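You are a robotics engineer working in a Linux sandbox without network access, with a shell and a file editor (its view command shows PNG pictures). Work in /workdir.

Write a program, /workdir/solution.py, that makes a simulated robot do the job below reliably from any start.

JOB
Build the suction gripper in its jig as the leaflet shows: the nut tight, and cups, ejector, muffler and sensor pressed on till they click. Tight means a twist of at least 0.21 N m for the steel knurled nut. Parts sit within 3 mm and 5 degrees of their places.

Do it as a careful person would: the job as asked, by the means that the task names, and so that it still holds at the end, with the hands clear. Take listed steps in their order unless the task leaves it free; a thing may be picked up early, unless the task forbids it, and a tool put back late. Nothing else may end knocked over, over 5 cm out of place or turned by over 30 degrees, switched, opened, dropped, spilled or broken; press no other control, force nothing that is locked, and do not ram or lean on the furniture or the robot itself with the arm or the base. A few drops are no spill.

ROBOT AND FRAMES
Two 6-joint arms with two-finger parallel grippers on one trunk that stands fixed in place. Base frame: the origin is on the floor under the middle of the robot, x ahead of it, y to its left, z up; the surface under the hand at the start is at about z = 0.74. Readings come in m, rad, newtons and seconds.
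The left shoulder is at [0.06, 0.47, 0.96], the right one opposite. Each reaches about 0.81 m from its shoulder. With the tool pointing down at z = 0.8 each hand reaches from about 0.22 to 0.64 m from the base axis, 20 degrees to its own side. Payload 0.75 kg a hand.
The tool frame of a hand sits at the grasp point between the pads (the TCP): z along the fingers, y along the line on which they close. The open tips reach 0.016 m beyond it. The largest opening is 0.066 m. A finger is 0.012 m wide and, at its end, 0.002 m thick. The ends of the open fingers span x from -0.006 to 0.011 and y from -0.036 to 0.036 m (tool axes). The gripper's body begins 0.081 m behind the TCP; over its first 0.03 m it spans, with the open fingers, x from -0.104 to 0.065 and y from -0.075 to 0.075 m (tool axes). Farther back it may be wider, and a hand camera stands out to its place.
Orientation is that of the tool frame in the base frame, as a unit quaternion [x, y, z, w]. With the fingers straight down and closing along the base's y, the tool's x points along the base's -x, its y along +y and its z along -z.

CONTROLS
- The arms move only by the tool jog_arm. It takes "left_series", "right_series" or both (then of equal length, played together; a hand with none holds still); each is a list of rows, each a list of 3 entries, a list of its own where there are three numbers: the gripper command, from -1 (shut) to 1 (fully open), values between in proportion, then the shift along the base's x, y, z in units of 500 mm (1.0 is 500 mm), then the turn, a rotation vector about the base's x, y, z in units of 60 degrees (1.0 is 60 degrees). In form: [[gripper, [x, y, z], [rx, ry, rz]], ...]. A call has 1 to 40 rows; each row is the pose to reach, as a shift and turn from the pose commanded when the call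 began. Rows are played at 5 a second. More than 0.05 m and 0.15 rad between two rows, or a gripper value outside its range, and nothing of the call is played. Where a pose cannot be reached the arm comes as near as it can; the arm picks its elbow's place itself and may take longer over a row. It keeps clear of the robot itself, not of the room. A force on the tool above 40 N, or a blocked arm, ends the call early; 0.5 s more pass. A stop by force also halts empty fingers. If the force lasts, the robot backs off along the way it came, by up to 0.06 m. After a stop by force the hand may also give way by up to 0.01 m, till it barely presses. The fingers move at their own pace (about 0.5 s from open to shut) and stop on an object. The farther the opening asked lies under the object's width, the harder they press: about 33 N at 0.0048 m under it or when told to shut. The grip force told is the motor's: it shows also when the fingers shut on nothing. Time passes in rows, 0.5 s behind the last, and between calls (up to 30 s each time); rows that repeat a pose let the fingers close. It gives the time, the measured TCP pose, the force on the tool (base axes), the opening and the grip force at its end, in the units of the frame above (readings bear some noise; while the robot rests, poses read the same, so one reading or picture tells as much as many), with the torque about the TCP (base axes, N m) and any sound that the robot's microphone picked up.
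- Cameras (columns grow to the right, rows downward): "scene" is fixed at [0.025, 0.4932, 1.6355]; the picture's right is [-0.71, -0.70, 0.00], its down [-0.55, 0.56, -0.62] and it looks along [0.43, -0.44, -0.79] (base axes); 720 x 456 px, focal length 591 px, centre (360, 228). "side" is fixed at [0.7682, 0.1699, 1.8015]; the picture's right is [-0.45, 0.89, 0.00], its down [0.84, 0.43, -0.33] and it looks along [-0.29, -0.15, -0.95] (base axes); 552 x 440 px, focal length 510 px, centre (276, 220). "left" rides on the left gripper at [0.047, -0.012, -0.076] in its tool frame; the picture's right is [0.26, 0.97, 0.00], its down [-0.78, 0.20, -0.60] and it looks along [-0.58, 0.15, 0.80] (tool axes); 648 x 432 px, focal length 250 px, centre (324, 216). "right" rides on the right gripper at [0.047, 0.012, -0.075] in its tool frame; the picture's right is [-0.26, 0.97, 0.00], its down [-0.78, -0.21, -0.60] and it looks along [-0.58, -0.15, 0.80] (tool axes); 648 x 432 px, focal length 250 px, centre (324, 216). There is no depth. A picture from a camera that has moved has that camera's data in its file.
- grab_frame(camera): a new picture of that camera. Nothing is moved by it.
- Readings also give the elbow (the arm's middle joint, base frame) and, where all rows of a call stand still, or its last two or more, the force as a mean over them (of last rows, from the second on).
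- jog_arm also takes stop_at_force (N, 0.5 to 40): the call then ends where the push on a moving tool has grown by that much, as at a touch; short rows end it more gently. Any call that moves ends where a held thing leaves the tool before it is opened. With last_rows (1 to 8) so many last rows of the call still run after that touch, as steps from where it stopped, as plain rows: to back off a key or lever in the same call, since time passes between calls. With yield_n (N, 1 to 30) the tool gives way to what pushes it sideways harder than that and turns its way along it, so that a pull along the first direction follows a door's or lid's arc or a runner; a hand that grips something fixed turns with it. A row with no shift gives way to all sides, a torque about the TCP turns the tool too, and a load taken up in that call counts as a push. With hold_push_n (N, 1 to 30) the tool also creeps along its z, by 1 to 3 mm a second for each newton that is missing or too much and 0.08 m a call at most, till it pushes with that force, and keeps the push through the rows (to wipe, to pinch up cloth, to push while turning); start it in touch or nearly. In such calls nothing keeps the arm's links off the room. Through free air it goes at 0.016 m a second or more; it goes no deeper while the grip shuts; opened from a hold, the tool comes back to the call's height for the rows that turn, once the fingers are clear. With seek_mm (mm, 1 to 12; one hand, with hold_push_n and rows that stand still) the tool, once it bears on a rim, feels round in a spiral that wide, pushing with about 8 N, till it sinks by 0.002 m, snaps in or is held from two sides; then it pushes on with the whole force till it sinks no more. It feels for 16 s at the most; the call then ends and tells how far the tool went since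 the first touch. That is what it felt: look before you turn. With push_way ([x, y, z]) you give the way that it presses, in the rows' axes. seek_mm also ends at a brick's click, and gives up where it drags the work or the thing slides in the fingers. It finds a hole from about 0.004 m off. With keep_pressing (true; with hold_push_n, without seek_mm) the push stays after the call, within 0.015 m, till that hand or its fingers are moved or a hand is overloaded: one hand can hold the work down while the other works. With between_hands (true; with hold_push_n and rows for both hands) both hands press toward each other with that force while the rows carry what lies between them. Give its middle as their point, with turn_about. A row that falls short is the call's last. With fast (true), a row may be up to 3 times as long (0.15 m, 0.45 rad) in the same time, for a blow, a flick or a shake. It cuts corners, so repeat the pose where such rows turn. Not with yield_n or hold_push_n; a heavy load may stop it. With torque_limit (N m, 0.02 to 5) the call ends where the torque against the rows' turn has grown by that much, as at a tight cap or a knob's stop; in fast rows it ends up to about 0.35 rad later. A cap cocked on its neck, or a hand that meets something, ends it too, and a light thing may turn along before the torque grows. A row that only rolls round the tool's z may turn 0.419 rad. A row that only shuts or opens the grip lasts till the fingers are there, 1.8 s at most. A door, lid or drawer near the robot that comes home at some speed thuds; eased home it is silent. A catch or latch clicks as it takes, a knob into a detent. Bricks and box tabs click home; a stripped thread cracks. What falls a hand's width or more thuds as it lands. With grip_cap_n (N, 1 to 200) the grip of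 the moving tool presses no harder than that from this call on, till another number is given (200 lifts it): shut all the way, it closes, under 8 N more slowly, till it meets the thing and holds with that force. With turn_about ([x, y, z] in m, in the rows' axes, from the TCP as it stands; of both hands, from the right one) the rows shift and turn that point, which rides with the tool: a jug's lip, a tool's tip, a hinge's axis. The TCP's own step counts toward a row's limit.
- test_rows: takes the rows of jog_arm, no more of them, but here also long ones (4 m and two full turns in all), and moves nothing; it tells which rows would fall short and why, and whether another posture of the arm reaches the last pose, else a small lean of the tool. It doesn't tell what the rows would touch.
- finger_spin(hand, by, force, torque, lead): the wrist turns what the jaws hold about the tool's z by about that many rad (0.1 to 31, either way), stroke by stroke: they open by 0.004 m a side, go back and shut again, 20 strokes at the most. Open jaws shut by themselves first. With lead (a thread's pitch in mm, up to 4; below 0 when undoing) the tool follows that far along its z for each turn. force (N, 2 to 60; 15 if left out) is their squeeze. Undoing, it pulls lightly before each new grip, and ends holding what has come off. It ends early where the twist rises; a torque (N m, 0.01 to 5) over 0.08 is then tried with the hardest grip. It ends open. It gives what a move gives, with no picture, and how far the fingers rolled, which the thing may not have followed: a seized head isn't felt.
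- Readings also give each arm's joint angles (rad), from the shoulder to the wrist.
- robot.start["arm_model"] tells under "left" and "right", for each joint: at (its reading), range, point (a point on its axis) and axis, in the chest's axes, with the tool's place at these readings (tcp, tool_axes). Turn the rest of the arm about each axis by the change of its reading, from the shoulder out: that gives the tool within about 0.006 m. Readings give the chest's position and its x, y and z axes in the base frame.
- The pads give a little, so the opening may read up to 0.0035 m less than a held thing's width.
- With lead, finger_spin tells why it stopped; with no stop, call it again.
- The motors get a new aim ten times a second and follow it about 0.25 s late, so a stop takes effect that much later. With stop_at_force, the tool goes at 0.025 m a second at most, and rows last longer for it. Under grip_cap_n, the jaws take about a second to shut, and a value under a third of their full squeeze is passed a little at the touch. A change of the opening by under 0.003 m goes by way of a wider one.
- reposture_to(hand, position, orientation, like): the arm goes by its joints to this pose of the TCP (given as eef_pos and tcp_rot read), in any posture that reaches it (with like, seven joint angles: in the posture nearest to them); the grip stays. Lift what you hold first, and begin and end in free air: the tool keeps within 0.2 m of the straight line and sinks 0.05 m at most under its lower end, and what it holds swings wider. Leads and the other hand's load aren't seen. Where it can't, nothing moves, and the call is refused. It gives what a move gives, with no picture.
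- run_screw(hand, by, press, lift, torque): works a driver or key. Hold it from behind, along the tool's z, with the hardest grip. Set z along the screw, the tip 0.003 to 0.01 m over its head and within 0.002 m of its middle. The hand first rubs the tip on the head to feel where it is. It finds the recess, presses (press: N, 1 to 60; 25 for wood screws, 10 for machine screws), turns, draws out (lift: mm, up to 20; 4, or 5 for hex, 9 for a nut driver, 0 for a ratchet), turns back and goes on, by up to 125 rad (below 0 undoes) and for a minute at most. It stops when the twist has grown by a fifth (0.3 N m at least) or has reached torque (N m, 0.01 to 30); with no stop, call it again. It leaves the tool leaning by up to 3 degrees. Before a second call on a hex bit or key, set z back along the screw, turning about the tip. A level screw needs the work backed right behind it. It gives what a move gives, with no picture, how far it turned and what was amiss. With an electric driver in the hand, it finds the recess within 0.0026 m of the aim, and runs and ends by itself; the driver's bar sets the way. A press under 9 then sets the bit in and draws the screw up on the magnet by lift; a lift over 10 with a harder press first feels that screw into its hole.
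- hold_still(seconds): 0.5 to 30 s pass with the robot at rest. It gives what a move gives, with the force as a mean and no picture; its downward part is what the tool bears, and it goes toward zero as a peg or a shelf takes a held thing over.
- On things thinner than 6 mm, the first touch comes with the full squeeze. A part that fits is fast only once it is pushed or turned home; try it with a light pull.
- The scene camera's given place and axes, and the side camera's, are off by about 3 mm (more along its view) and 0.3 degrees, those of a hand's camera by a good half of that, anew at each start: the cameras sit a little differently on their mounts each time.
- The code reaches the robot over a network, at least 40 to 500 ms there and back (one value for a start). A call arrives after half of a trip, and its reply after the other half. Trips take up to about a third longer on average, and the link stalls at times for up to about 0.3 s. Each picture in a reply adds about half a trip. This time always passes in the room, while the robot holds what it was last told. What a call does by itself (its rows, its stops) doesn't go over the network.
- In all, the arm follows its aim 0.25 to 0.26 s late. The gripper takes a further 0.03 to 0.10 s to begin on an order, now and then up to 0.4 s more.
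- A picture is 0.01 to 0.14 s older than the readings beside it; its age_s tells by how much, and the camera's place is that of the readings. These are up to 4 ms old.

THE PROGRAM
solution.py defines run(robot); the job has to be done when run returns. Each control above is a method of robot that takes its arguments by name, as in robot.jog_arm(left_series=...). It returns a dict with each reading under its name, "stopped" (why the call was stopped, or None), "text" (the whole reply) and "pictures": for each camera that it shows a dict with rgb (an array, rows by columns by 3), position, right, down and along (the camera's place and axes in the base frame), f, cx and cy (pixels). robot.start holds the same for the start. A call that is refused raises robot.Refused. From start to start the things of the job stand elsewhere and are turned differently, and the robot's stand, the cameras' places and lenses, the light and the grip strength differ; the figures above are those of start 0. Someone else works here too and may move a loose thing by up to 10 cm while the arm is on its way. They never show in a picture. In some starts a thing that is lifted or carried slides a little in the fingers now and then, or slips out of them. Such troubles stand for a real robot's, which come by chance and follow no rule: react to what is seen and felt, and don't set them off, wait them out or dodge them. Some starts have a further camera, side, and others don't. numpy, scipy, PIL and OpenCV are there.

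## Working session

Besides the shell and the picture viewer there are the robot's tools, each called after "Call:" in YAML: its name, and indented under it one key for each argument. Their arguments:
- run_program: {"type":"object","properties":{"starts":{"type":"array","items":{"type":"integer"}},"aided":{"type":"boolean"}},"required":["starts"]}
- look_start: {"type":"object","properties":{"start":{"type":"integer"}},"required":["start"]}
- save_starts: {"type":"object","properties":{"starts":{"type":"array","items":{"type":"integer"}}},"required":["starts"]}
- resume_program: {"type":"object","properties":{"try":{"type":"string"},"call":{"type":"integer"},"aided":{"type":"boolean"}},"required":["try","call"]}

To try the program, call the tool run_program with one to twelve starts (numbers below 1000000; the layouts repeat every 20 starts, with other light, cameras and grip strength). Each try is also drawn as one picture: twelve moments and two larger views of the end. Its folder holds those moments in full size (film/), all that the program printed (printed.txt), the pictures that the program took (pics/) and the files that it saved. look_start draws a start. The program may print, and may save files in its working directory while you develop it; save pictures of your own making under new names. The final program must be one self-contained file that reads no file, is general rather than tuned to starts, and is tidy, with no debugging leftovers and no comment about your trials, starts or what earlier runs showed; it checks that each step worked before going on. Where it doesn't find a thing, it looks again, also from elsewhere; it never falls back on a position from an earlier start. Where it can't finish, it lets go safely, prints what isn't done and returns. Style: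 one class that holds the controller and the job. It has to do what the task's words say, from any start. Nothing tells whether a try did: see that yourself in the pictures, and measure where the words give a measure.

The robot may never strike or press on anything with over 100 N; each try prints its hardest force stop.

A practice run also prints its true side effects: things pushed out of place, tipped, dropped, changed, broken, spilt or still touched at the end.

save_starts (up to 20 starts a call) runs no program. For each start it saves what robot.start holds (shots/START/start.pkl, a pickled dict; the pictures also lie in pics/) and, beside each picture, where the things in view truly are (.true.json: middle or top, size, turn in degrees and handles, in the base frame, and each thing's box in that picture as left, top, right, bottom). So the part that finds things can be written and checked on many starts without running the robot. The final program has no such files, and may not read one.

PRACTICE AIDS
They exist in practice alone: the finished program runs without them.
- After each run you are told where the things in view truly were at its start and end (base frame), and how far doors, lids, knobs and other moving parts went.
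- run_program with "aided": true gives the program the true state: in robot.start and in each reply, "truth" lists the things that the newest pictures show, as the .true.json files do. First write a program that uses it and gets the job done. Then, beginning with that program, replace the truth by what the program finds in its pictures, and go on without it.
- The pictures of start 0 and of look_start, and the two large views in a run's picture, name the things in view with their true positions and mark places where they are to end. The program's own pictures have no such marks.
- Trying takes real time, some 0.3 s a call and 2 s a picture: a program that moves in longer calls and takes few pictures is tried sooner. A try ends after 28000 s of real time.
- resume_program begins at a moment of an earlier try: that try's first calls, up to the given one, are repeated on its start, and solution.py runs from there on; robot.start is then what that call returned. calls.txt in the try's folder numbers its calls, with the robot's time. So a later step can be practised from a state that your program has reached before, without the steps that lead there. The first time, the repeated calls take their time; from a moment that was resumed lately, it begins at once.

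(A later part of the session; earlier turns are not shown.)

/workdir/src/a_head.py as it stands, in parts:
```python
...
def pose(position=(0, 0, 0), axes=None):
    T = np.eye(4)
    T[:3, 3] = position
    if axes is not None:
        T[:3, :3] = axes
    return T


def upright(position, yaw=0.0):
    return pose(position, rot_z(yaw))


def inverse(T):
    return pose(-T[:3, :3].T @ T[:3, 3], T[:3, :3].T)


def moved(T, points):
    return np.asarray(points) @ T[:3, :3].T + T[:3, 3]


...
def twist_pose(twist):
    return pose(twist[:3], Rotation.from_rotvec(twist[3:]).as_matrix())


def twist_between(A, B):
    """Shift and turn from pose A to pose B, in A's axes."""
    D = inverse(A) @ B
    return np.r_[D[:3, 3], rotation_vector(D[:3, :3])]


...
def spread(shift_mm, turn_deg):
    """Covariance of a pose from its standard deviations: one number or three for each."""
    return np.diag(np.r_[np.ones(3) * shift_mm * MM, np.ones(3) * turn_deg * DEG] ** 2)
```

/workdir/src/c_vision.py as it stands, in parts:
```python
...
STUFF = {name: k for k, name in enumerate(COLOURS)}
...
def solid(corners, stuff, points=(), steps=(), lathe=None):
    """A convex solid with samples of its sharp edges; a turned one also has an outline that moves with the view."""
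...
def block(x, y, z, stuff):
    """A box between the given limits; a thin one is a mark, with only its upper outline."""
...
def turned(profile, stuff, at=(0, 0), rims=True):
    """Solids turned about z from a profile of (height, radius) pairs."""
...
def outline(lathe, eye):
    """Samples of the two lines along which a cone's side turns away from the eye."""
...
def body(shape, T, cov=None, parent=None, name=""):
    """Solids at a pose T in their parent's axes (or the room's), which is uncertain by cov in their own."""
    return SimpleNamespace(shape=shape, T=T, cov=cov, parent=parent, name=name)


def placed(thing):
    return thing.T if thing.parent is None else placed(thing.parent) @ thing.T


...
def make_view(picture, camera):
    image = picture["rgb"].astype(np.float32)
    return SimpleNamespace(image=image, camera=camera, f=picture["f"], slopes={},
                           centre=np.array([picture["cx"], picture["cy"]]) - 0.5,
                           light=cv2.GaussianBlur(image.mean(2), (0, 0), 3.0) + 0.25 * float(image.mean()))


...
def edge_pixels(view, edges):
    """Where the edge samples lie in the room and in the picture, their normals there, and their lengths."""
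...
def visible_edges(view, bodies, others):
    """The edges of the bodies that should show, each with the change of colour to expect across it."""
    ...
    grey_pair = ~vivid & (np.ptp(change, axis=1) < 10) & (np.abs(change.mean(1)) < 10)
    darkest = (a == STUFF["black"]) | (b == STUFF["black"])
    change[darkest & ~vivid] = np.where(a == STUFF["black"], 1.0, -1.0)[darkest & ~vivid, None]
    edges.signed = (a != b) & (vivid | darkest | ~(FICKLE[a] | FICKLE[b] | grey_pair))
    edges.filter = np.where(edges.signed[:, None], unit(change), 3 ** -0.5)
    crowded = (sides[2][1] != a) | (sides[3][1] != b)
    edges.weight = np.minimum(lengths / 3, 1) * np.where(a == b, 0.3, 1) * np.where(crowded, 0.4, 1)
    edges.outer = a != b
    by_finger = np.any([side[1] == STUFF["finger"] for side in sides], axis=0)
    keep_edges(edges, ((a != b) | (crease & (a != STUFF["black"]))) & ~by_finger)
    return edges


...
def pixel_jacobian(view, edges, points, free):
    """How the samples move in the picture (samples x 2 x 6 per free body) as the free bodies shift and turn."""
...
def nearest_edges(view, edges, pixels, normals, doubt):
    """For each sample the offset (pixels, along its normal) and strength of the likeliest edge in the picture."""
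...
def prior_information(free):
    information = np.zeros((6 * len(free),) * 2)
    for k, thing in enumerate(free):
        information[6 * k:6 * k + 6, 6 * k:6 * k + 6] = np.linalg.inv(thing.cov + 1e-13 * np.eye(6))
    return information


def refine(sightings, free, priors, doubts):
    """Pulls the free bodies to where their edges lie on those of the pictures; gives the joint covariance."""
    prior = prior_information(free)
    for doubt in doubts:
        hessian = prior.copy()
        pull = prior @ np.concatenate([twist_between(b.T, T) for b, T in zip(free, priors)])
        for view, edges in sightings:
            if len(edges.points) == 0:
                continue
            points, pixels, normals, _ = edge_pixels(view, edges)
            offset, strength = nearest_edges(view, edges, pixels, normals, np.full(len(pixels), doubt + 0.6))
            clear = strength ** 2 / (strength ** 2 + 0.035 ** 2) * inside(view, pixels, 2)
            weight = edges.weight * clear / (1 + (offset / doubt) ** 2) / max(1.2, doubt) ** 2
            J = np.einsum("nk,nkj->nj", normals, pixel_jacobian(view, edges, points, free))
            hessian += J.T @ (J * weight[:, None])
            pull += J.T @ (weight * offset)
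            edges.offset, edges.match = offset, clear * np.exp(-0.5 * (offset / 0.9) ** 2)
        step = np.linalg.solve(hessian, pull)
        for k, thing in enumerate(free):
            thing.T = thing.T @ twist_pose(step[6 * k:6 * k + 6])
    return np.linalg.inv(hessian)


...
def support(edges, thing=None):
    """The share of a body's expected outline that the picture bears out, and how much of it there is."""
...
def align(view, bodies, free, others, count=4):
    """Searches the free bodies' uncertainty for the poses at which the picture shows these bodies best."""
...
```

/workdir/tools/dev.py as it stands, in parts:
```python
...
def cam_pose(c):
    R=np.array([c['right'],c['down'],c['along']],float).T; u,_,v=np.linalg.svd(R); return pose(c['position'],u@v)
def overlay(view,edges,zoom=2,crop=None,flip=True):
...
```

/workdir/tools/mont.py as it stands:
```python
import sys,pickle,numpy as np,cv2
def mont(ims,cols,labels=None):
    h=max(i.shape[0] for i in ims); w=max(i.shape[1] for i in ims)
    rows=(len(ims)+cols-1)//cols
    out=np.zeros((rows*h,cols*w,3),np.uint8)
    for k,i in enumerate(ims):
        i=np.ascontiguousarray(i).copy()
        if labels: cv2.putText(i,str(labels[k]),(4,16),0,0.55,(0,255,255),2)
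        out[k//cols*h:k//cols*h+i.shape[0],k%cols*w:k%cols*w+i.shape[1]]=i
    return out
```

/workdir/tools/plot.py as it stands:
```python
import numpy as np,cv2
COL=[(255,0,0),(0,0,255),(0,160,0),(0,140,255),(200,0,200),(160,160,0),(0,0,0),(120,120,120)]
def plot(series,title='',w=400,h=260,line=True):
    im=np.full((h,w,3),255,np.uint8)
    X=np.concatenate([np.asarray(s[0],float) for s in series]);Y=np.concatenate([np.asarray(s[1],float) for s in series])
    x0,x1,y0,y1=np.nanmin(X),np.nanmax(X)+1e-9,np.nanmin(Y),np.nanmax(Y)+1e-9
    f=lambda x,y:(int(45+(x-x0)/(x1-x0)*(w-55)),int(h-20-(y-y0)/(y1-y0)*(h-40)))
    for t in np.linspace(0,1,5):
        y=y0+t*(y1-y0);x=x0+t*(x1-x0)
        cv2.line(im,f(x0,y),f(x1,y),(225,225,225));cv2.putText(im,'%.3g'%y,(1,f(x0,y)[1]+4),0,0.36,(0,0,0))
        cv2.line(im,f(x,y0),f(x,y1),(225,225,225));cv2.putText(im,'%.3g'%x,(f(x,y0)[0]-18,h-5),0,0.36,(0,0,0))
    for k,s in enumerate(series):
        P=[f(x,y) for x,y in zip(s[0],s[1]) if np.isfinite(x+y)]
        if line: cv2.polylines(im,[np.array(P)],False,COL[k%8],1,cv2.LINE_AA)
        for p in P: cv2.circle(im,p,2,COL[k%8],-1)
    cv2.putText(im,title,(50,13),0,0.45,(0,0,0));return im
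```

Call:
run_program:
  starts: [12]
  aided: true

```text
start 12: the program ran to its end; ended at 53 s after 43 calls; force stops 0; side effects: none; picture: runs/007_start12/film.png
truly, at the start (base frame, m): round tool flange middle [0.482, -0.16, 0.767], turned -104.0 degrees; orange gripper frame middle [0.594, -0.211, 0.761], turned -90.0 degrees; steel cup stem middle [0.615, 0.451, 0.779], turned -80.0 degrees; red spring sleeve middle [0.556, 0.441, 0.758], turned -80.0 degrees; steel cup stem middle [0.624, 0.397, 0.779], turned -80.0 degrees; red spring sleeve middle [0.565, 0.387, 0.758], turned -80.0 degrees; steel cup stem middle [0.634, 0.343, 0.779], turned -80.0 degrees; red spring sleeve middle [0.575, 0.333, 0.758], turned -80.0 degrees; steel cup stem middle [0.643, 0.289, 0.779], turned -80.0 degrees; red spring sleeve middle [0.584, 0.278, 0.758], turned -80.0 degrees; blue suction cup middle [0.497, 0.431, 0.764], turned -80.0 degrees; blue suction cup middle [0.506, 0.376, 0.764], turned -80.0 degrees; blue suction cup middle [0.516, 0.322, 0.764], turned -80.0 degrees; blue suction cup middle [0.525, 0.268, 0.764], turned -80.0 degrees; steel knurled nut middle [0.402, -0.146, 0.747], turned -114.0 degrees; black vacuum ejector middle [0.459, -0.229, 0.752], turned -87.0 degrees
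truly, at the end (base frame, m): round tool flange middle [0.482, -0.16, 0.767], turned -104.0 degrees; orange gripper frame middle [0.594, -0.211, 0.761], turned -90.0 degrees; steel cup stem middle [0.615, 0.451, 0.779], turned -80.0 degrees; red spring sleeve middle [0.556, 0.441, 0.758], turned -80.0 degrees; steel cup stem middle [0.624, 0.397, 0.779], turned -80.0 degrees; red spring sleeve middle [0.565, 0.387, 0.758], turned -80.0 degrees; steel cup stem middle [0.634, 0.343, 0.779], turned -80.0 degrees; red spring sleeve middle [0.575, 0.333, 0.758], turned -80.0 degrees; steel cup stem middle [0.643, 0.289, 0.779], turned -80.0 degrees; red spring sleeve middle [0.584, 0.278, 0.758], turned -80.0 degrees; blue suction cup middle [0.497, 0.431, 0.764], turned -80.0 degrees; blue suction cup middle [0.506, 0.376, 0.764], turned -80.0 degrees; blue suction cup middle [0.516, 0.322, 0.764], turned -80.0 degrees; blue suction cup middle [0.525, 0.268, 0.764], turned -80.0 degrees; steel knurled nut middle [0.402, -0.146, 0.747], turned -114.0 degrees; black vacuum ejector middle [0.459, -0.229, 0.752], turned -87.0 degrees
 [10.1, 
left cmd [0.36 0.5  0.9 ] err mm [-3.  -3.3 -4.5] rot [-0.16  0.54  0.02] None F [-10.1, -0.8, -1.7] []
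left cmd [0.36 0.5  0.8 ] err mm [-0.1 -0.6  0.7] rot [-0.2   0.2  -0.21] None F [3.1, -0.2, 5.0] []
left cmd [0.36 0.5  0.8 ] err mm [-0.4 -0.5 -0.7] rot [-0.2   0.2  -0.21] None F [2.3, 0.5, 6.0] []
left cmd [0.36 0.5  0.8 ] err mm [-0.4  0.1 -1.2] rot [ 0.14  0.17 -0.23] None F [2.0, 0.3, 4.2] []
left cmd [0.36 0.5  0.8 ] err mm [-0.7  0.  -1.5] rot [ 0.15  0.28 -0.23] None F [-2.5, 0.0, 3.0] []
left cmd [0.36 0.5  0.8 ] err mm [-0.9 -0.5 -1.3] rot [-0.09  0.19 -0.22] None F [3.0, 0.2, 4.1] []
left cmd [0.36 0.5  0.8 ] err mm [-1.2 -0.4 -1.6] rot [-0.08  0.3  -0.22] None F [-3.1, -0.4, 3.2] []
left cmd [0.36 0.5  0.8 ] err mm [-1.3 -0.5 -1.8] rot [-0.18  0.42 -0.33] None F [0.4, -0.4, 2.3] []
left cmd [0.36 0.5  0.8 ] err mm [-1.4 -0.7 -2.1] rot [-0.07  0.41 -0.33] None F [-0.5, -1.0, 2.4] []
left cmd [0.36 0.5  0.92] err mm [ -5.3  -0.6 -15.2] rot [-0.04  1.91  0.01] None F [-0.9, 0.2, -7.3] []
right cmd [ 0.33 -0.45  0.9 ] err mm [ 0.1  1.7 -7.7] rot [-0.13  1.09 -0.35] None F [11.0, 1.1, -4.2] []
right cmd [ 0.33 -0.45  0.8 ] err mm [-0.3 -0.2  2.2] rot [ 0.1  -0.16 -0.12] None F [1.7, 0.7, 5.8] []
right cmd [ 0.33 -0.45  0.8 ] err mm [-0.9 -0.4  0.3] rot [-0.03  0.06 -0.12] None F [-3.2, 1.3, 3.5] []
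right cmd [ 0.33 -0.45  0.8 ] err mm [-1.3 -0.6 -0.5] rot [-0.05  0.17 -0.23] None F [-2.8, 0.6, 4.6] []
right cmd [ 0.33 -0.45  0.8 ] err mm [-1.4 -0.8 -0.6] rot [-0.05  0.17 -0.23] None F [-3.6, 0.8, 3.0] []
right cmd [ 0.33 -0.45  0.8 ] err mm [-1.6 -0.8 -0.7] rot [-0.06  0.29 -0.23] None F [-5.3, -0.1, 2.6] []
right cmd [ 0.33 -0.45  0.8 ] err mm [-1.7 -0.8 -0.7] rot [-0.07  0.4  -0.23] None F [-6.6, -0.8, 2.9] []
right cmd [ 0.33 -0.45  0.8 ] err mm [-1.1 -0.9 -0.9] rot [-0.05  0.17 -0.23] None F [-4.4, -0.4, 2.3] []
right cmd [ 0.33 -0.45  0.8 ] err mm [-1.2 -1.  -1. ] rot [0.08 0.19 0.1 ] None F [-3.7, 0.7, 2.1] []
right cmd [ 0.33 -0.45  0.92] err mm [ -6.6  -1.7 -10.6] rot [-0.18  1.78 -0.  ] None F [-0.1, 1.0, -8.0] []
right cmd [ 0.36 -0.08  0.86] err mm [-2.1 -6.6 -5.9] rot [-0.69  0.69  0.11] None F [-9.5, -12.2, -0.4] []
left cmd [0.36 0.13 0.97] err mm [-3.4  5.9 -8. ] rot [1.07 0.74 0.24] None F [-8.6, 7.2, -0.9] []
right cmd [ 0.36 -0.08  0.86] err mm [-2.  -3.7 -5.9] rot [-0.81  0.49 -0.4 ] None F [-10.1, -11.9, 0.5] []
right cmd [ 0.36 -0.08  0.86] err mm [-2.2 -2.5 -5.9] rot [-0.79  0.46  0.41] None F [-5.4, -6.9, 1.1] []
```

```bash
cd /workdir; cat > tools/fing.py <<'E'
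exec(open('/workdir/tools/dev.py').read())
L=pickle.load(open('runs/007_start12/log.pkl','rb'))
ims=[np.clip(L[i]['pic']['rgb'][::-1,::-1,::-1]*1.6,0,255).astype(np.uint8) for i in (14,15,16)]
M=[]
for l in L[:14]:
    a=cv2.GaussianBlur(l['pic']['rgb'].astype(np.float32),(0,0),0.7)
    m=((a[...,1]-a[...,0])/(a.mean(2)+10)<0.13)&(a.mean(2)<np.percentile(a.mean(2)[:100],50)*1.3)
    M.append(m)
ims.append(mont([cv2.resize(np.dstack([m*120,l['pic']['rgb'][...,1],l['pic']['rgb'][...,0]]).astype(np.uint8),(216,144)) for m,l in list(zip(M,L))[2:11]],3))
cv2.imwrite('v/a.png',mont(ims,2))
E
python3 tools/fing.py
```

```text
(no output)
```

View /workdir/v/a.png

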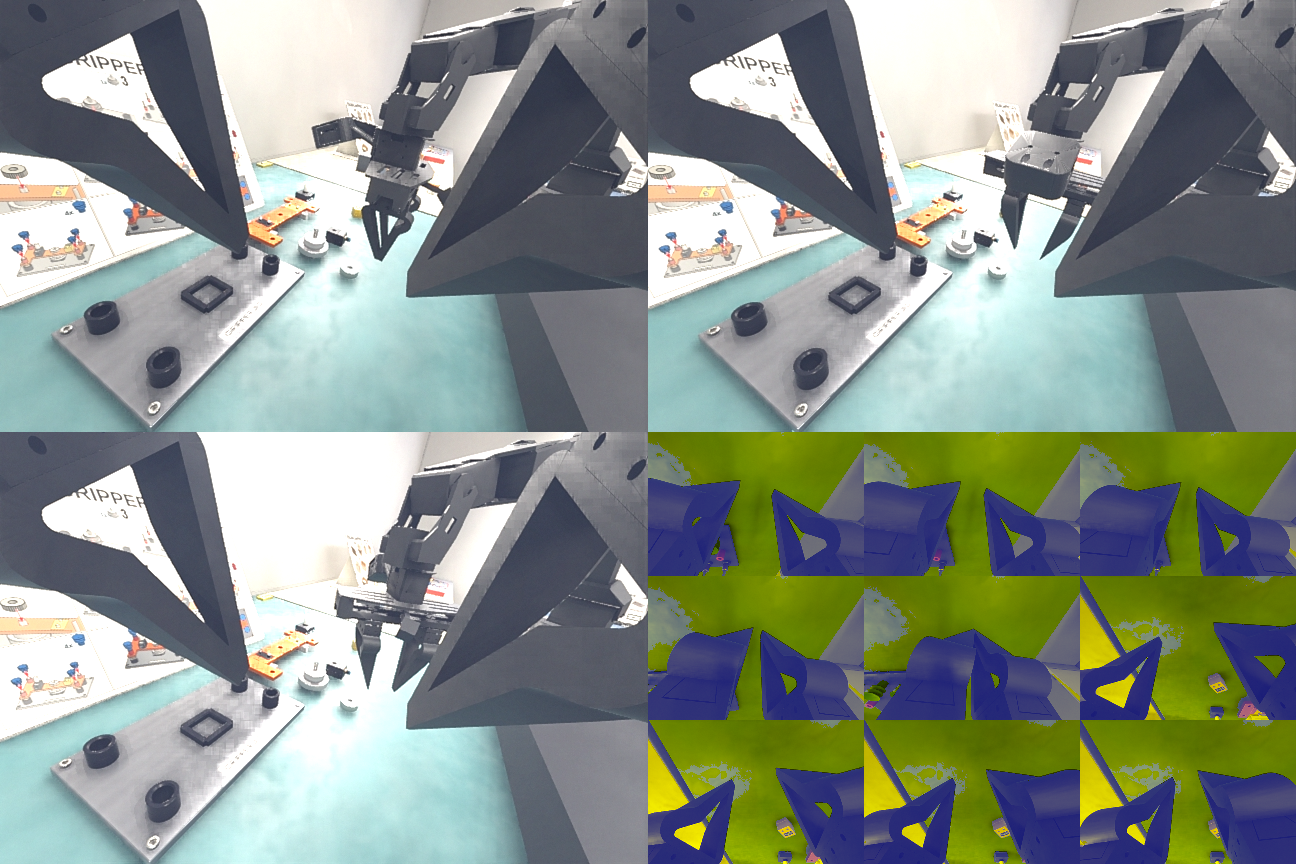

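```bash
cd /workdir; cat > tools/fing.py <<'E'
exec(open('/workdir/tools/dev.py').read())
from scipy import ndimage as ni
L=pickle.load(open('runs/007_start12/log.pkl','rb'))[:14]
S=pickle.load(open('shots/12/start.pkl','rb'))
G=[]
for l in L:
    a=cv2.GaussianBlur(l['pic']['rgb'].astype(np.float32),(0,0),0.6)
    g=((a[...,1]-a[...,0])/(a.mean(2)+10)>0.13)|(a.mean(2)>np.percentile(a.mean(2)[:100],50)*1.45)
    g[:85]=True
    lab,n=ni.label(g); G.append(lab==lab[2,324])
D=[]
for i,l in enumerate(L):
    h=l['cam']; k=i//7*7
    ever=np.any(G[k:k+7],0)
    care=np.ones((432,648),bool); care[:, :]=ever; care[85:330,200:450]=True
    if h=='left': care[250:,180:340]&=G[i][250:,180:340]
    else: care[250:,330:520]&=G[i][250:,330:520]
    H=pose(S[h+'_eef_pos'],Rotation.from_quat(S[h+'_tcp_rot']).as_matrix())
    C=inverse(H)@cam_pose(S['pictures'][h])
    W=care*1.0; W[110:230,230:420]*=4
    D.append((C,l[h+'_opening']*500,~G[i],W,h))
x=np.array([[-4,0,16],[7,0,16],[-4,2,16],[7,2,16],[-25,0,-50],[28,0,-50],[-25,15,-50],[28,15,-50],[15,12,-15],[-12,12,-15],
 [15,0,-48],[15,25,-48],[30,0,-52],[30,25,-52],[34,0,-60],[34,25,-60],[30,0,-72],[30,25,-72],[-25,0,-60],[-25,25,-60],[-25,0,-76],[-25,25,-76]],float)
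x=np.r_[x.ravel(),np.zeros(6)]
def draw(x,d):
    C,o,_,_,h=d; m=np.zeros((432,648),np.uint8); V=x[:-6].reshape(-1,3); off=x[-6:-3] if h=='left' else x[-3:]
    for s in(1,-1):
        for part in (V[:10],V[10:]):
            P=moved(inverse(C),((part+[0,o,0])*[1,s,1]-off)*MM); z=np.maximum(P[:,2:],0.002)
            px=np.clip(250.3*P[:,:2]/z+[323.5,215.5],-3000,3000)
            cv2.fillConvexPoly(m,cv2.convexHull((px*16).astype(np.int32)),1,8,4)
    return m>0
def cost(x):
    return sum((d[3]*(draw(x,d)^d[2])).sum() for d in D)+30*np.sum(x[-6:]**2)+0.5*np.sum((x-x0)**2)
x0=x.copy();c=cost(x)
fixed={1,4,13,16,2,5,8,11}
for step in(4,4,2,2,2,1,1,1,.5,.5,.25):
    for j in range(len(x)):
        if j in fixed: continue
        for s in(step,-step):
            while True:
                y=x.copy();y[j]+=s
                if j<len(x)-6 and j%3==1 and y[j]<0: break
                cy=cost(y)
                if cy<c: x,c=y,cy
                else: break
    print(step,c)
print(x[:-6].reshape(-1,3).tolist(),x[-6:])
ims=[]
for i in(0,3,5,7,10,12):
    im=np.clip(L[i]['pic']['rgb'][...,::-1]*1.6,0,255).astype(np.uint8).copy();m=draw(x,D[i]);im[m^ni.binary_erosion(m)]=(0,0,255);ims.append(im[60:])
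cv2.imwrite('v/a.png',mont(ims,2))
E
time python3 tools/fing.py
```

```text
4 222805.0
4 192419.0
2 181399.0
2 174916.0
2 172737.0
1 166430.0
1 164807.0
1 164443.0
0.5 161179.875
0.5 153973.75
0.25 151023.40625
[[0.25, 0.0, 16.0], [7.25, 0.0, 16.0], [-3.0, 2.25, 16.0], [8.25, 0.75, 16.0], [-2.25, 0.0, -19.5], [-1.5, 0.0, -20.0], [-36.75, 15.0, -67.0], [27.75, 24.0, -58.25], [14.75, 12.5, -15.25], [-12.0, 12.0, -15.0], [28.0, 22.5, -47.5], [15.0, 25.0, -48.0], [28.0, 6.5, -48.75], [30.25, 22.5, -53.5], [34.25, 7.0, -62.0], [26.5, 25.0, -56.75], [24.75, 7.25, -77.25], [21.0, 18.75, -72.25], [-23.75, 8.0, -42.75], [-25.0, 25.0, -60.0], [-21.75, 7.5, -77.5], [-25.75, 25.0, -76.0]] [ 0.    1.5  -1.    1.    0.75 -1.  ]
real	0m12.544s
user	0m12.051s
sys	0m0.146s
```

View /workdir/v/a.png

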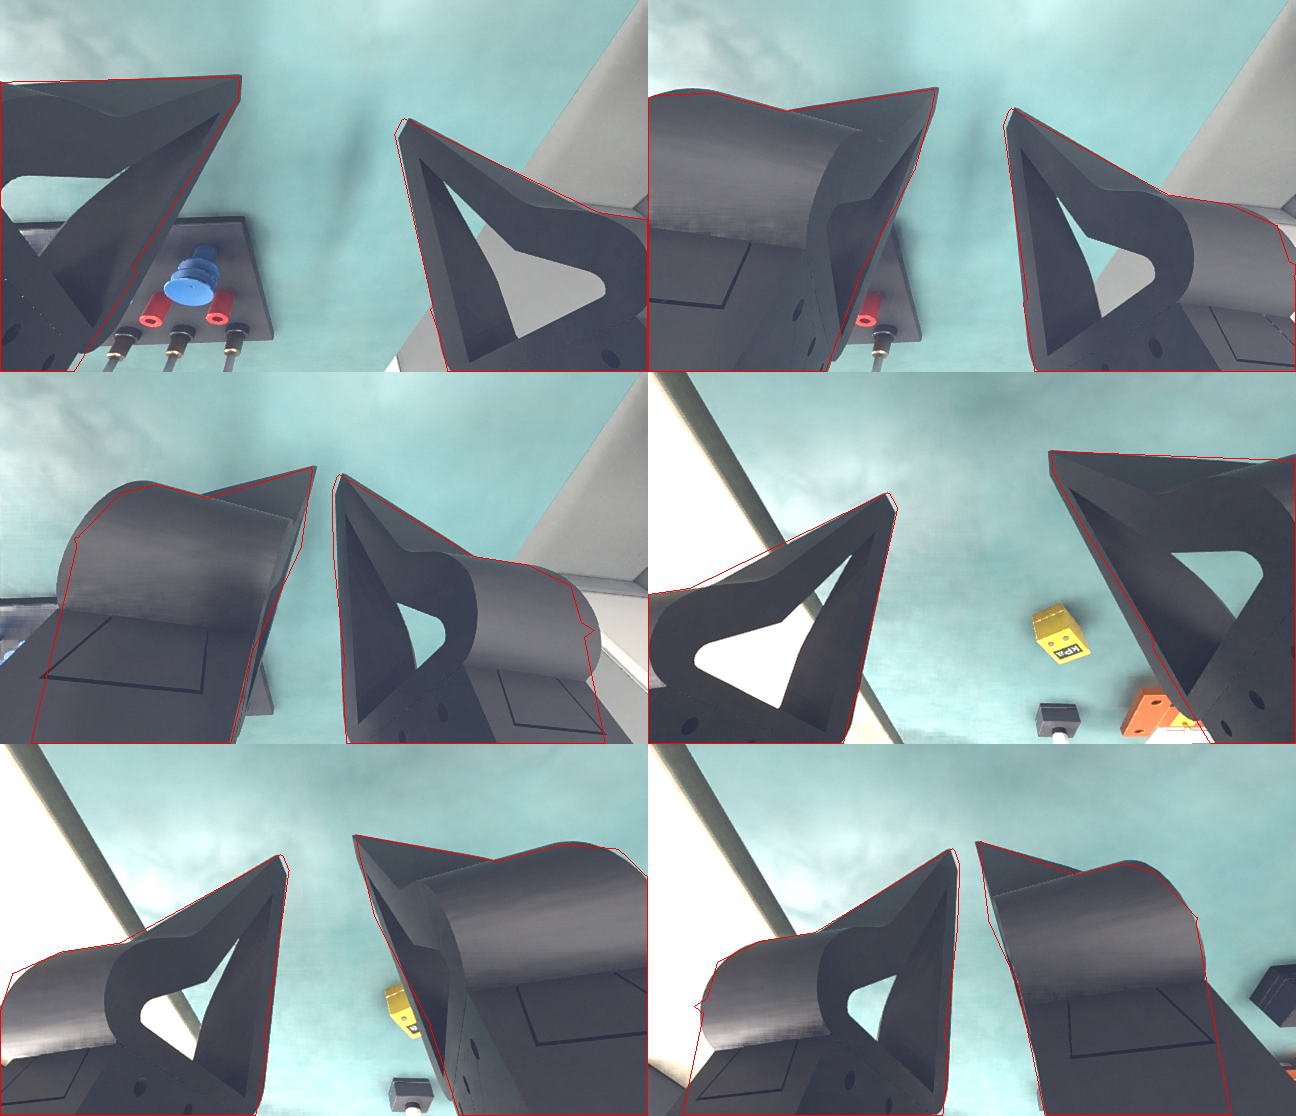

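```bash
cd /workdir; python3 - <<'E'
s=open('tools/fing.py').read()
a=s.index('x=np.array([[-4'); b=s.index('x=np.r_[x.ravel()')
s=s[:a]+'''x=np.array([[-2,1,16],[7,1,16],[-2,2,16],[7,2,16],[-25,7,-65],[22,7,-65],[-30,22,-60],[27,24,-58],
 [28,7,-49],[28,26,-49],[33,7,-55],[33,26,-55],[34,7,-62],[34,26,-62],[25,7,-77],[25,26,-77],[-24,8,-55],[-24,28,-55],[-22,8,-77],[-22,30,-77],[18,7,-46],[18,26,-46]],float)
'''+s[b:]
s=s.replace('V[:10],V[10:]','V[:8],V[8:]')
a=s.index('fixed={'); b=s.index('print(x[:-6]')
s=s[:a]+'''rng=np.random.default_rng(0)
n=len(x)//3
for it in range(24000):
    y=x.copy(); sg=rng.choice([0.2,0.6,2.0])
    r=rng.random()
    if r<0.6:
        k=rng.integers(n); y[3*k:3*k+3]+=rng.normal(0,sg,3)
    elif r<0.85:
        k=rng.integers(n-2)//2*2; d=rng.normal(0,sg,3); y[3*k:3*k+3]+=d; y[3*k+3:3*k+6]+=d
    else:
        d=rng.normal(0,sg/2,3); y[:12]+=np.tile(d,4); y[-6:]+=np.tile(d*[1,0,1],2)*rng.integers(2)
    cy=cost(y)
    if cy<c: x,c=y,cy
    if it%4000==0: print(c)
x=x.round(1)
'''+s[b:]
s=s.replace("W[110:230,230:420]*=4","W[110:230,220:430]*=10")
open('tools/fing.py','w').write(s)
E
time python3 tools/fing.py
```

```text
470438.0
319580.78237100923
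317887.0591348742
316605.7942074434
316344.4179860671
316215.1778077136
[[-5.1, 3.3, 16.6], [7.2, 0.8, 17.1], [-0.1, 0.2, 15.6], [8.6, 0.4, 15.1], [-28.2, 8.0, -63.1], [27.0, 8.0, -65.3], [-29.4, 20.0, -58.7], [24.8, 27.8, -54.3], [28.3, 8.9, -48.9], [27.9, 25.1, -47.6], [32.2, 8.1, -54.3], [27.2, 26.3, -53.7], [31.4, 8.3, -65.2], [28.0, 21.4, -57.3], [24.8, 8.4, -73.4], [12.8, 25.4, -72.1], [-24.0, 8.0, -55.0], [-24.0, 28.0, -55.0], [-22.0, 7.9, -77.0], [-22.0, 30.0, -77.0], [20.5, 7.6, -42.8], [18.0, 26.1, -46.1]] [-0.6  0.6 -0.   0.8  1.9 -0.9]
real	2m10.853s
user	2m8.781s
sys	0m0.167s
```

View /workdir/v/a.png

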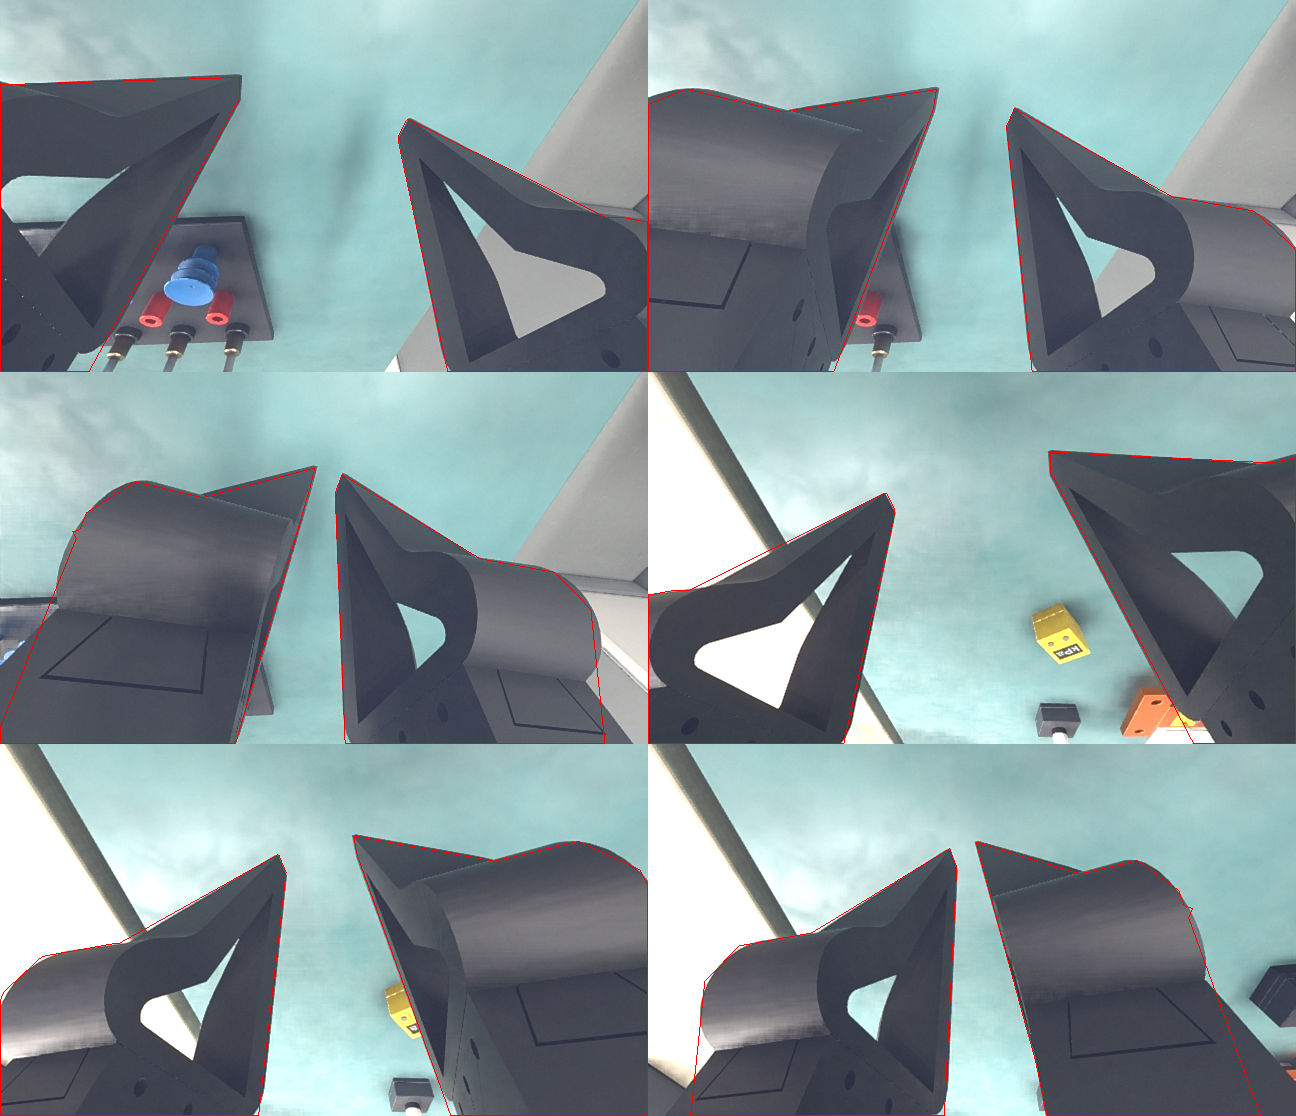

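```bash
cd /workdir; python3 - <<'E'
s=open('src/c_vision.py').read()
s=s.replace('''    by_finger = np.any([side[1] == STUFF["finger"] for side in sides], axis=0)
''','''    distance = np.linalg.norm(points - eye, axis=1)
    by_finger = np.any([(side[1] == STUFF["finger"]) & ((side[0] < distance) | ~vivid) for side in sides], axis=0)
''')
open('src/c_vision.py','w').write(s)
E
cat > src/d_shapes.py <<'E'


# ---------------------------------------------------------------- the things, in mm from the middle of their foot

FINGER = ([(-5, 3.3, 16.5), (7.2, 0.8, 17), (0, 0.2, 15.6), (8.6, 0.4, 15.1), (-28, 8, -63), (27, 8, -65),
           (-29, 20, -59), (25, 28, -54)],
          [(28.3, 8.5, -49), (28, 26, -47.6), (32.2, 8, -54), (28, 28, -54), (31.4, 8.3, -65), (28, 26, -60),
           (25, 8.4, -73), (13, 26, -72), (-22, 9, -76), (-22, 30, -76), (20.5, 7.6, -43), (18, 26, -46)])


def fingers(opening):
    return [solid((np.array(part) + [0, opening / MM / 2, 0]) * [1, side, 1], "finger")
            for part in FINGER for side in (1, -1)]
E
cat > tools/dimfit.py <<'E'
exec(open('/workdir/tools/dev.py').read())
MOUNT={}
def mount(h,start=0):
    if h not in MOUNT:
        Ts=[]
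        for s in range(20):
            S=pickle.load(open(f'/workdir/shots/{s}/start.pkl','rb'))
            Ts.append(inverse(pose(S[h+'_eef_pos'],Rotation.from_quat(S[h+'_tcp_rot']).as_matrix()))@cam_pose(S['pictures'][h]))
        Ts=np.array(Ts); MOUNT[h]=pose(Ts[:,:3,3].mean(0),Rotation.from_matrix(Ts[:,:3,:3]).mean().as_matrix()); MOUNT[h+'sd']=Ts[:,:3,3].std(0)
    return MOUNT[h]
def hand_view(l,cov=None):
    h=l['cam']; M=mount(h)
    hand=body(fingers(l[h+'_opening']),cam_pose(l['pic'])@inverse(M),spread(6,2.5) if cov is None else cov)
    cam=body([],M,None,hand); v=make_view(l['pic'],cam); v.hand=hand; v.T0=hand.T.copy(); v.l=l
    return v
def dimfit(builders,P,views,things,free_things,fixed=(),its=6,sig=2.0,doubts=(1.2,1.0,0.8,0.7,0.7,0.7,0.7,0.7,0.7),others=()):
    """builders: name->func(P); things: name->body; views have .hand free"""
    names=[k for k in P if k not in fixed]; P0=dict(P); pri=[b.T.copy() for b in free_things]
    def raw(v,PP,shapes):
        eye=placed(v.camera)[:3,3]; out=[]
        for n,t in things.items():
            le=moved(inverse(placed(t)),eye)
            for part in shapes[n]:
                out.append(part.points)
                if part.lathe is not None: out.append(outline(part.lathe,le)[0])
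        return out
    for it in range(its):
        shapes={n:builders[t.name](P) for n,t in things.items()}
        for n,t in things.items(): t.shape=shapes[n]
        var={}
        for k in names:
            Q=dict(P);Q[k]+=1e-3; cache={t.name:None for t in things.values()}; cache={n:builders[n](Q) for n in cache}; var[k]={n:cache[t.name] for n,t in things.items()}
        nv=len(views);nf=len(free_things);N=len(names)+6*nv+6*nf
        H=np.zeros((N,N));g=np.zeros(N)
        for i,k in enumerate(names): H[i,i]+=1/sig**2; g[i]+=(P0[k]-P[k])/sig**2
        for j,(b,T) in enumerate(list(zip([v.hand for v in views],[v.T0 for v in views]))+list(zip(free_things,pri))):
            s=slice(len(names)+6*j,len(names)+6*j+6); I=prior_information([b]); H[s,s]+=I; g[s]+=I@twist_between(b.T,T)
        for j,v in enumerate(views):
            B=list(things.values()); e=visible_edges(v,B,[v.hand]+list(others)); v.e=e
            if len(e.points)==0: continue
            base=raw(v,P,shapes); allp=np.vstack(base)
            own=np.concatenate([np.full(sum(len(p.points)+(len(outline(p.lathe,moved(inverse(placed(t)),placed(v.camera)[:3,3]))[0]) if p.lathe is not None else 0) for p in t.shape),k) for k,t in enumerate(B)])
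            from scipy.spatial import cKDTree
            idx=cKDTree(np.c_[allp,own]).query(np.c_[e.points,e.owner])[1]
            pts,px,nm,_=edge_pixels(v,e); d=doubts[it]
            off,st=nearest_edges(v,e,px,nm,np.full(len(px),d+0.6)); clear=st**2/(st**2+0.035**2)
            w=e.weight*clear/(1+(off/d)**2); e.match=clear*np.exp(-0.5*(off/0.9)**2); e.offset=off
            J=np.zeros((len(px),N)); Jp=np.einsum('nk,nkj->nj',nm,pixel_jacobian(v,e,pts,[v.hand]+free_things))
            J[:,len(names)+6*j:len(names)+6*j+6]=Jp[:,:6]; J[:,len(names)+6*nv:]=Jp[:,6:]
            for i,k in enumerate(names):
                alt=raw(v,P,var[k]); dp=np.vstack([(a-b if a.shape==b.shape else b*0) for a,b in zip(alt,base)])[idx]
                e2=SimpleNamespace(**vars(e)); e2.points=e.points+dp
                J[:,i]=np.sum((edge_pixels(v,e2)[1]-px)*nm,1)/1e-3
            H+=J.T@(J*w[:,None]); g+=J.T@(w*off)
        x=np.linalg.solve(H,g); sd=np.sqrt(np.diag(np.linalg.inv(H)))
        for i,k in enumerate(names): P[k]+=x[i]
        for j,b in enumerate([v.hand for v in views]+free_things): b.T=b.T@twist_pose(x[len(names)+6*j:len(names)+6*j+6])
    print(' '.join(f'{k}={P[k]:.2f}({sd[i]:.2f})' for i,k in enumerate(names)))
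    for n,t in things.items(): t.shape=builders[t.name](P)
    return P
E
cat > tools/fit_jig.py <<'E'
exec(open('/workdir/tools/dimfit.py').read())
import time
print(mount('left'),mount('right'),MOUNT['leftsd'],MOUNT['rightsd'])
P=dict(hx=75,hy=122,t=8.,sy=90,sl=48,sr=31,R=13,sh=20,po=23.5,pi=16.5,ph=8,lx0=-68.5,lx1=-55.5,ly=35.5,bx=67,by=114,br=4.5,bh=2.)
def jig(P):
    g=SimpleNamespace(**P);t=g.t
    s=[block((-g.hx,g.hx),(-g.hy,g.hy),(0,t),'plate'),block((g.lx0,g.lx1),(-g.ly,g.ly),(t-.1,t+.1),'white')]
    for x,y in((g.sl,g.sy),(-g.sl,g.sy),(g.sr,-g.sy),(-g.sr,-g.sy)): s+=turned([(t,g.R),(t+g.sh,g.R)],'black',(x,y))
    for k in(1,-1):
        a=sorted((k*g.pi,k*g.po));b=(-g.po+2,g.po-2)
        s+=[block(a,b,(t,t+g.ph),'black'),block(b,a,(t,t+g.ph),'black')]
        for m in(1,-1): s+=turned([(t,g.br),(t+g.bh,g.br)],'steel',(k*g.bx,m*g.by))
    return s
L=pickle.load(open('runs/005_start0/log.pkl','rb'))
J=body(jig(P),upright([0.535,0.03,0.74]),spread(0.01,0.01),name='jig')
V=[hand_view(L[i]) for i in list(range(27,40))+[4]]
for v in V:
    t=time.time();m=align(v,[J],[v.hand],[v.hand]); print(round(m,2),round(time.time()-t,2),twist_between(v.T0,v.hand.T)/([MM]*3+[DEG]*3))
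for k in range(2): dimfit({'jig':jig},P,V,{'j':J},[],its=7)
for v in V: print(v.l['cam'],np.round(support(v.e),2),twist_between(v.T0,v.hand.T)/([MM]*3+[DEG]*3))
cv2.imwrite('v/a.png',mont([overlay(V[i],V[i].e,1.2)[150:] for i in(0,2,3,5,9,11)],2))
E
time python3 tools/fit_jig.py
```

```text
[[ 0.256 -0.776 -0.576  0.047]
 [ 0.967  0.205  0.153 -0.012]
 [-0.001 -0.596  0.803 -0.075]
 [ 0.     0.     0.     1.   ]] [[-0.257 -0.776 -0.577  0.047]
 [ 0.967 -0.206 -0.153  0.013]
 [ 0.    -0.597  0.802 -0.075]
 [ 0.     0.     0.     1.   ]] [0. 0. 0.] [0.001 0.001 0.   ]
0.72 0.22 [ 1.742  4.858  1.105  0.869 -0.831  1.717]
0.67 0.11 [ 1.706  5.9    0.493  0.775 -0.684  1.564]
0.6 0.16 [ 0.947  7.176  0.21   0.574 -0.817  1.234]
0.71 0.18 [ 1.049  6.157  0.134  0.862 -0.779  1.59 ]
0.67 0.18 [ 3.636  6.022 -2.415 -0.31  -1.375  1.684]
0.71 0.17 [ 0.066  4.506  1.148  1.539 -0.335  1.977]
0.67 0.14 [-0.916 -0.649  0.534  1.611 -0.792 -1.643]
0.59 0.15 [ 1.292  1.936 -2.189  0.293 -1.282 -1.848]
0.61 0.11 [-0.916  2.581 -0.023  0.942 -0.974 -2.323]
0.56 0.15 [-1.283  1.803 -0.287  0.78  -0.825 -2.056]
0.67 0.18 [-1.542  0.226  0.043  1.008 -0.894 -1.906]
0.64 0.16 [ 0.769 -0.78   0.971  1.464  0.217 -1.779]
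0.72 0.2 [-1.346 -0.168  0.961  0.546 -1.792 -1.481]
0.67 0.18 [1.054 3.889 3.27  0.51  0.305 1.075]
hx=75.80(0.45) hy=121.71(0.72) t=8.52(1.34) sy=89.82(0.53) sl=47.89(0.29) sr=30.93(0.19) R=12.69(0.08) sh=21.20(0.14) po=23.17(0.14) pi=15.93(0.10) ph=7.58(0.09) lx0=-67.94(0.41) lx1=-55.65(0.33) ly=35.14(0.23) bx=66.58(0.40) by=112.72(0.67) br=4.10(0.05) bh=2.79(0.12)
hx=76.18(0.42) hy=122.69(0.67) t=2.91(0.35) sy=90.51(0.50) sl=48.22(0.27) sr=31.14(0.18) R=12.79(0.07) sh=21.35(0.14) po=23.34(0.13) pi=16.04(0.10) ph=7.61(0.09) lx0=-68.49(0.38) lx1=-56.11(0.31) ly=35.42(0.22) bx=67.16(0.37) by=113.59(0.63) br=4.22(0.04) bh=2.88(0.12)
right [  0.79 397.43] [ 3.054  4.716  5.335  1.197 -0.901  1.634]
right [  0.71 294.03] [ 3.95   5.42   4.804  0.819 -1.091  1.283]
right [  0.81 381.42] [ 3.687  7.377  3.533  0.728 -0.853  1.331]
right [  0.82 503.12] [ 3.369  6.033  3.857  0.909 -0.892  1.477]
right [  0.73 400.24] [ 5.913  6.081  1.947 -0.228 -1.508  1.593]
right [  0.77 509.12] [ 1.545  4.404  5.532  1.647 -0.455  1.868]
left [  0.77 383.07] [-0.201 -0.567  5.305  1.317 -1.01  -1.599]
left [  0.69 359.62] [ 1.685  2.587  3.759  0.098 -1.234 -2.283]
left [  0.76 275.8 ] [ 1.32   2.776  3.51   0.627 -1.227 -2.055]
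left [  0.75 374.5 ] [ 1.053  1.742  3.71   0.605 -1.082 -2.001]
left [  0.77 470.12] [ 0.74   0.012  3.776  0.892 -1.113 -1.735]
left [  0.71 422.04] [ 2.406 -0.99   5.321  1.335  0.136 -1.785]
left [  0.78 584.38] [-0.27  -0.462  4.666  0.429 -1.696 -1.459]
right [  0.69 312.29] [4.314 4.698 5.594 0.741 0.5   0.962]
real	0m10.350s
user	0m15.335s
sys	0m0.516s
```

View /workdir/v/a.png

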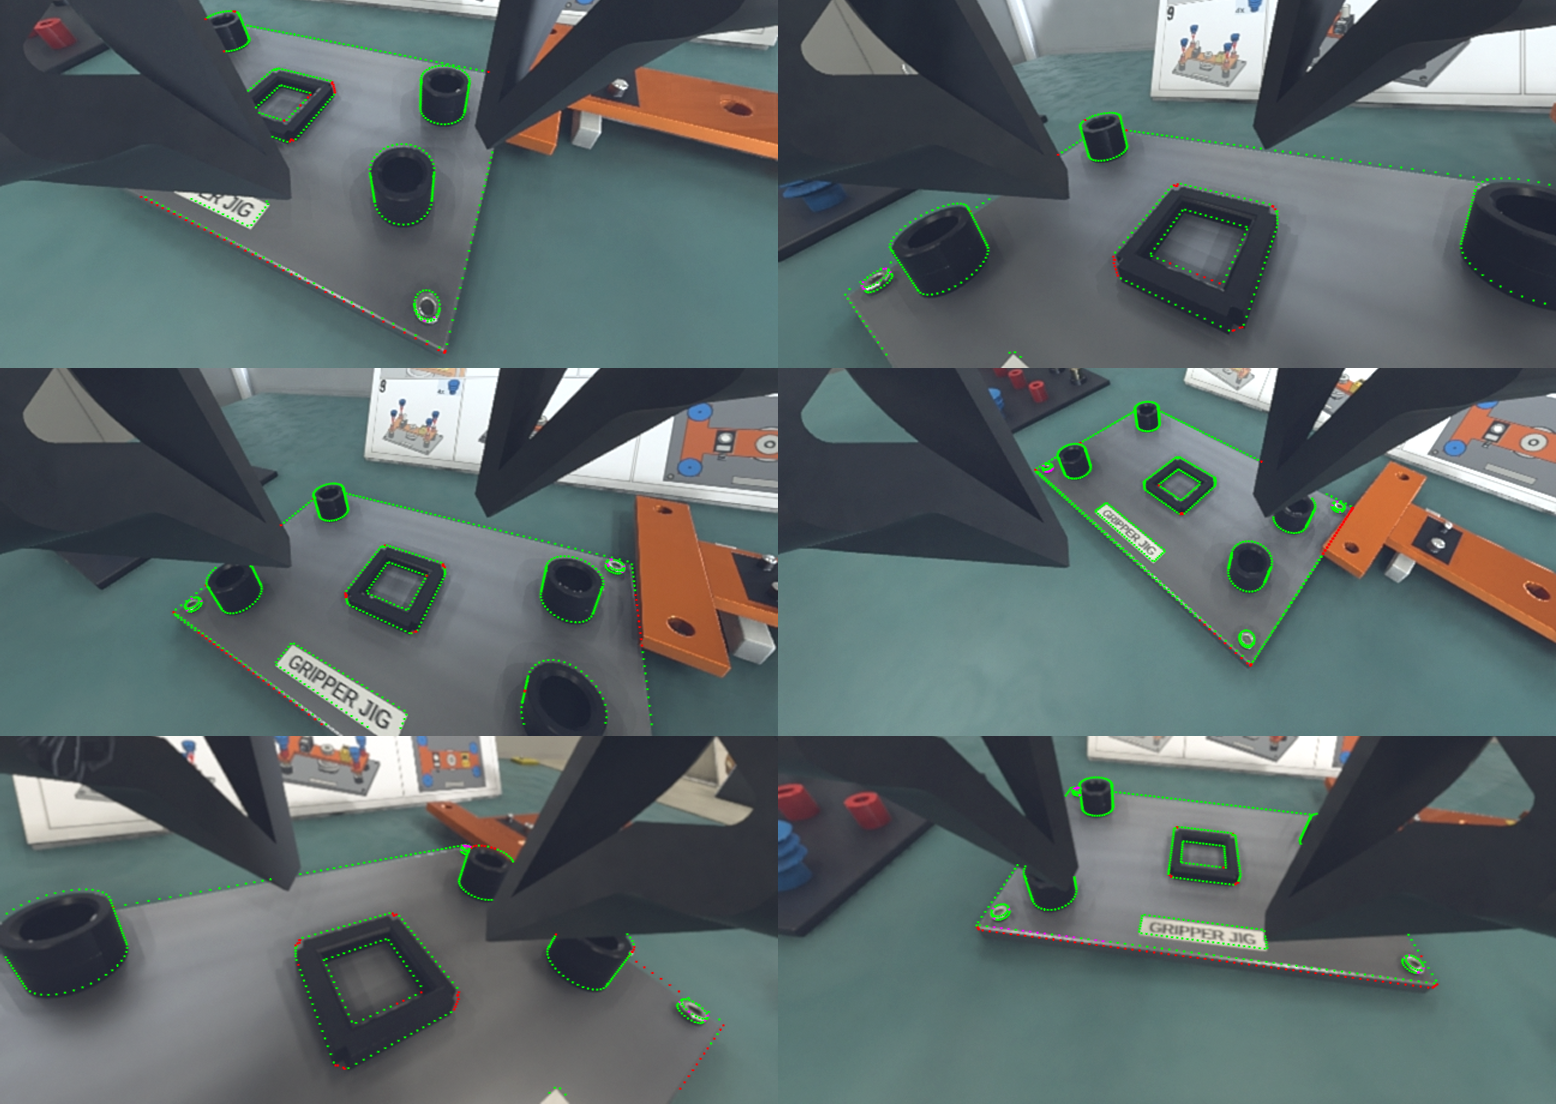

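```bash
cd /workdir
python3 -c "
exec(open('tools/dev.py').read())
L=pickle.load(open('runs/005_start0/log.pkl','rb'))
def z(i,x,y,w=130,k=3.4,g=1.7): return np.clip(cv2.resize(L[i]['pic']['rgb'][::-1,::-1,::-1][y-w//2:y+w//2,x-w//2:x+w//2],(440,440),interpolation=cv2.INTER_CUBIC)*g,0,255).astype(np.uint8)
cv2.imwrite('v/a.png',mont([z(3,337,310,150),z(8,290,205,100),z(7,335,270,100),z(12,355,288,140,g=2.6),z(19,345,265,150),z(24,335,295,100),z(26,350,320,120),z(28,340,315,100,g=3),z(29,350,340,150,g=3)],3))
"
```

```text
(no output)
```

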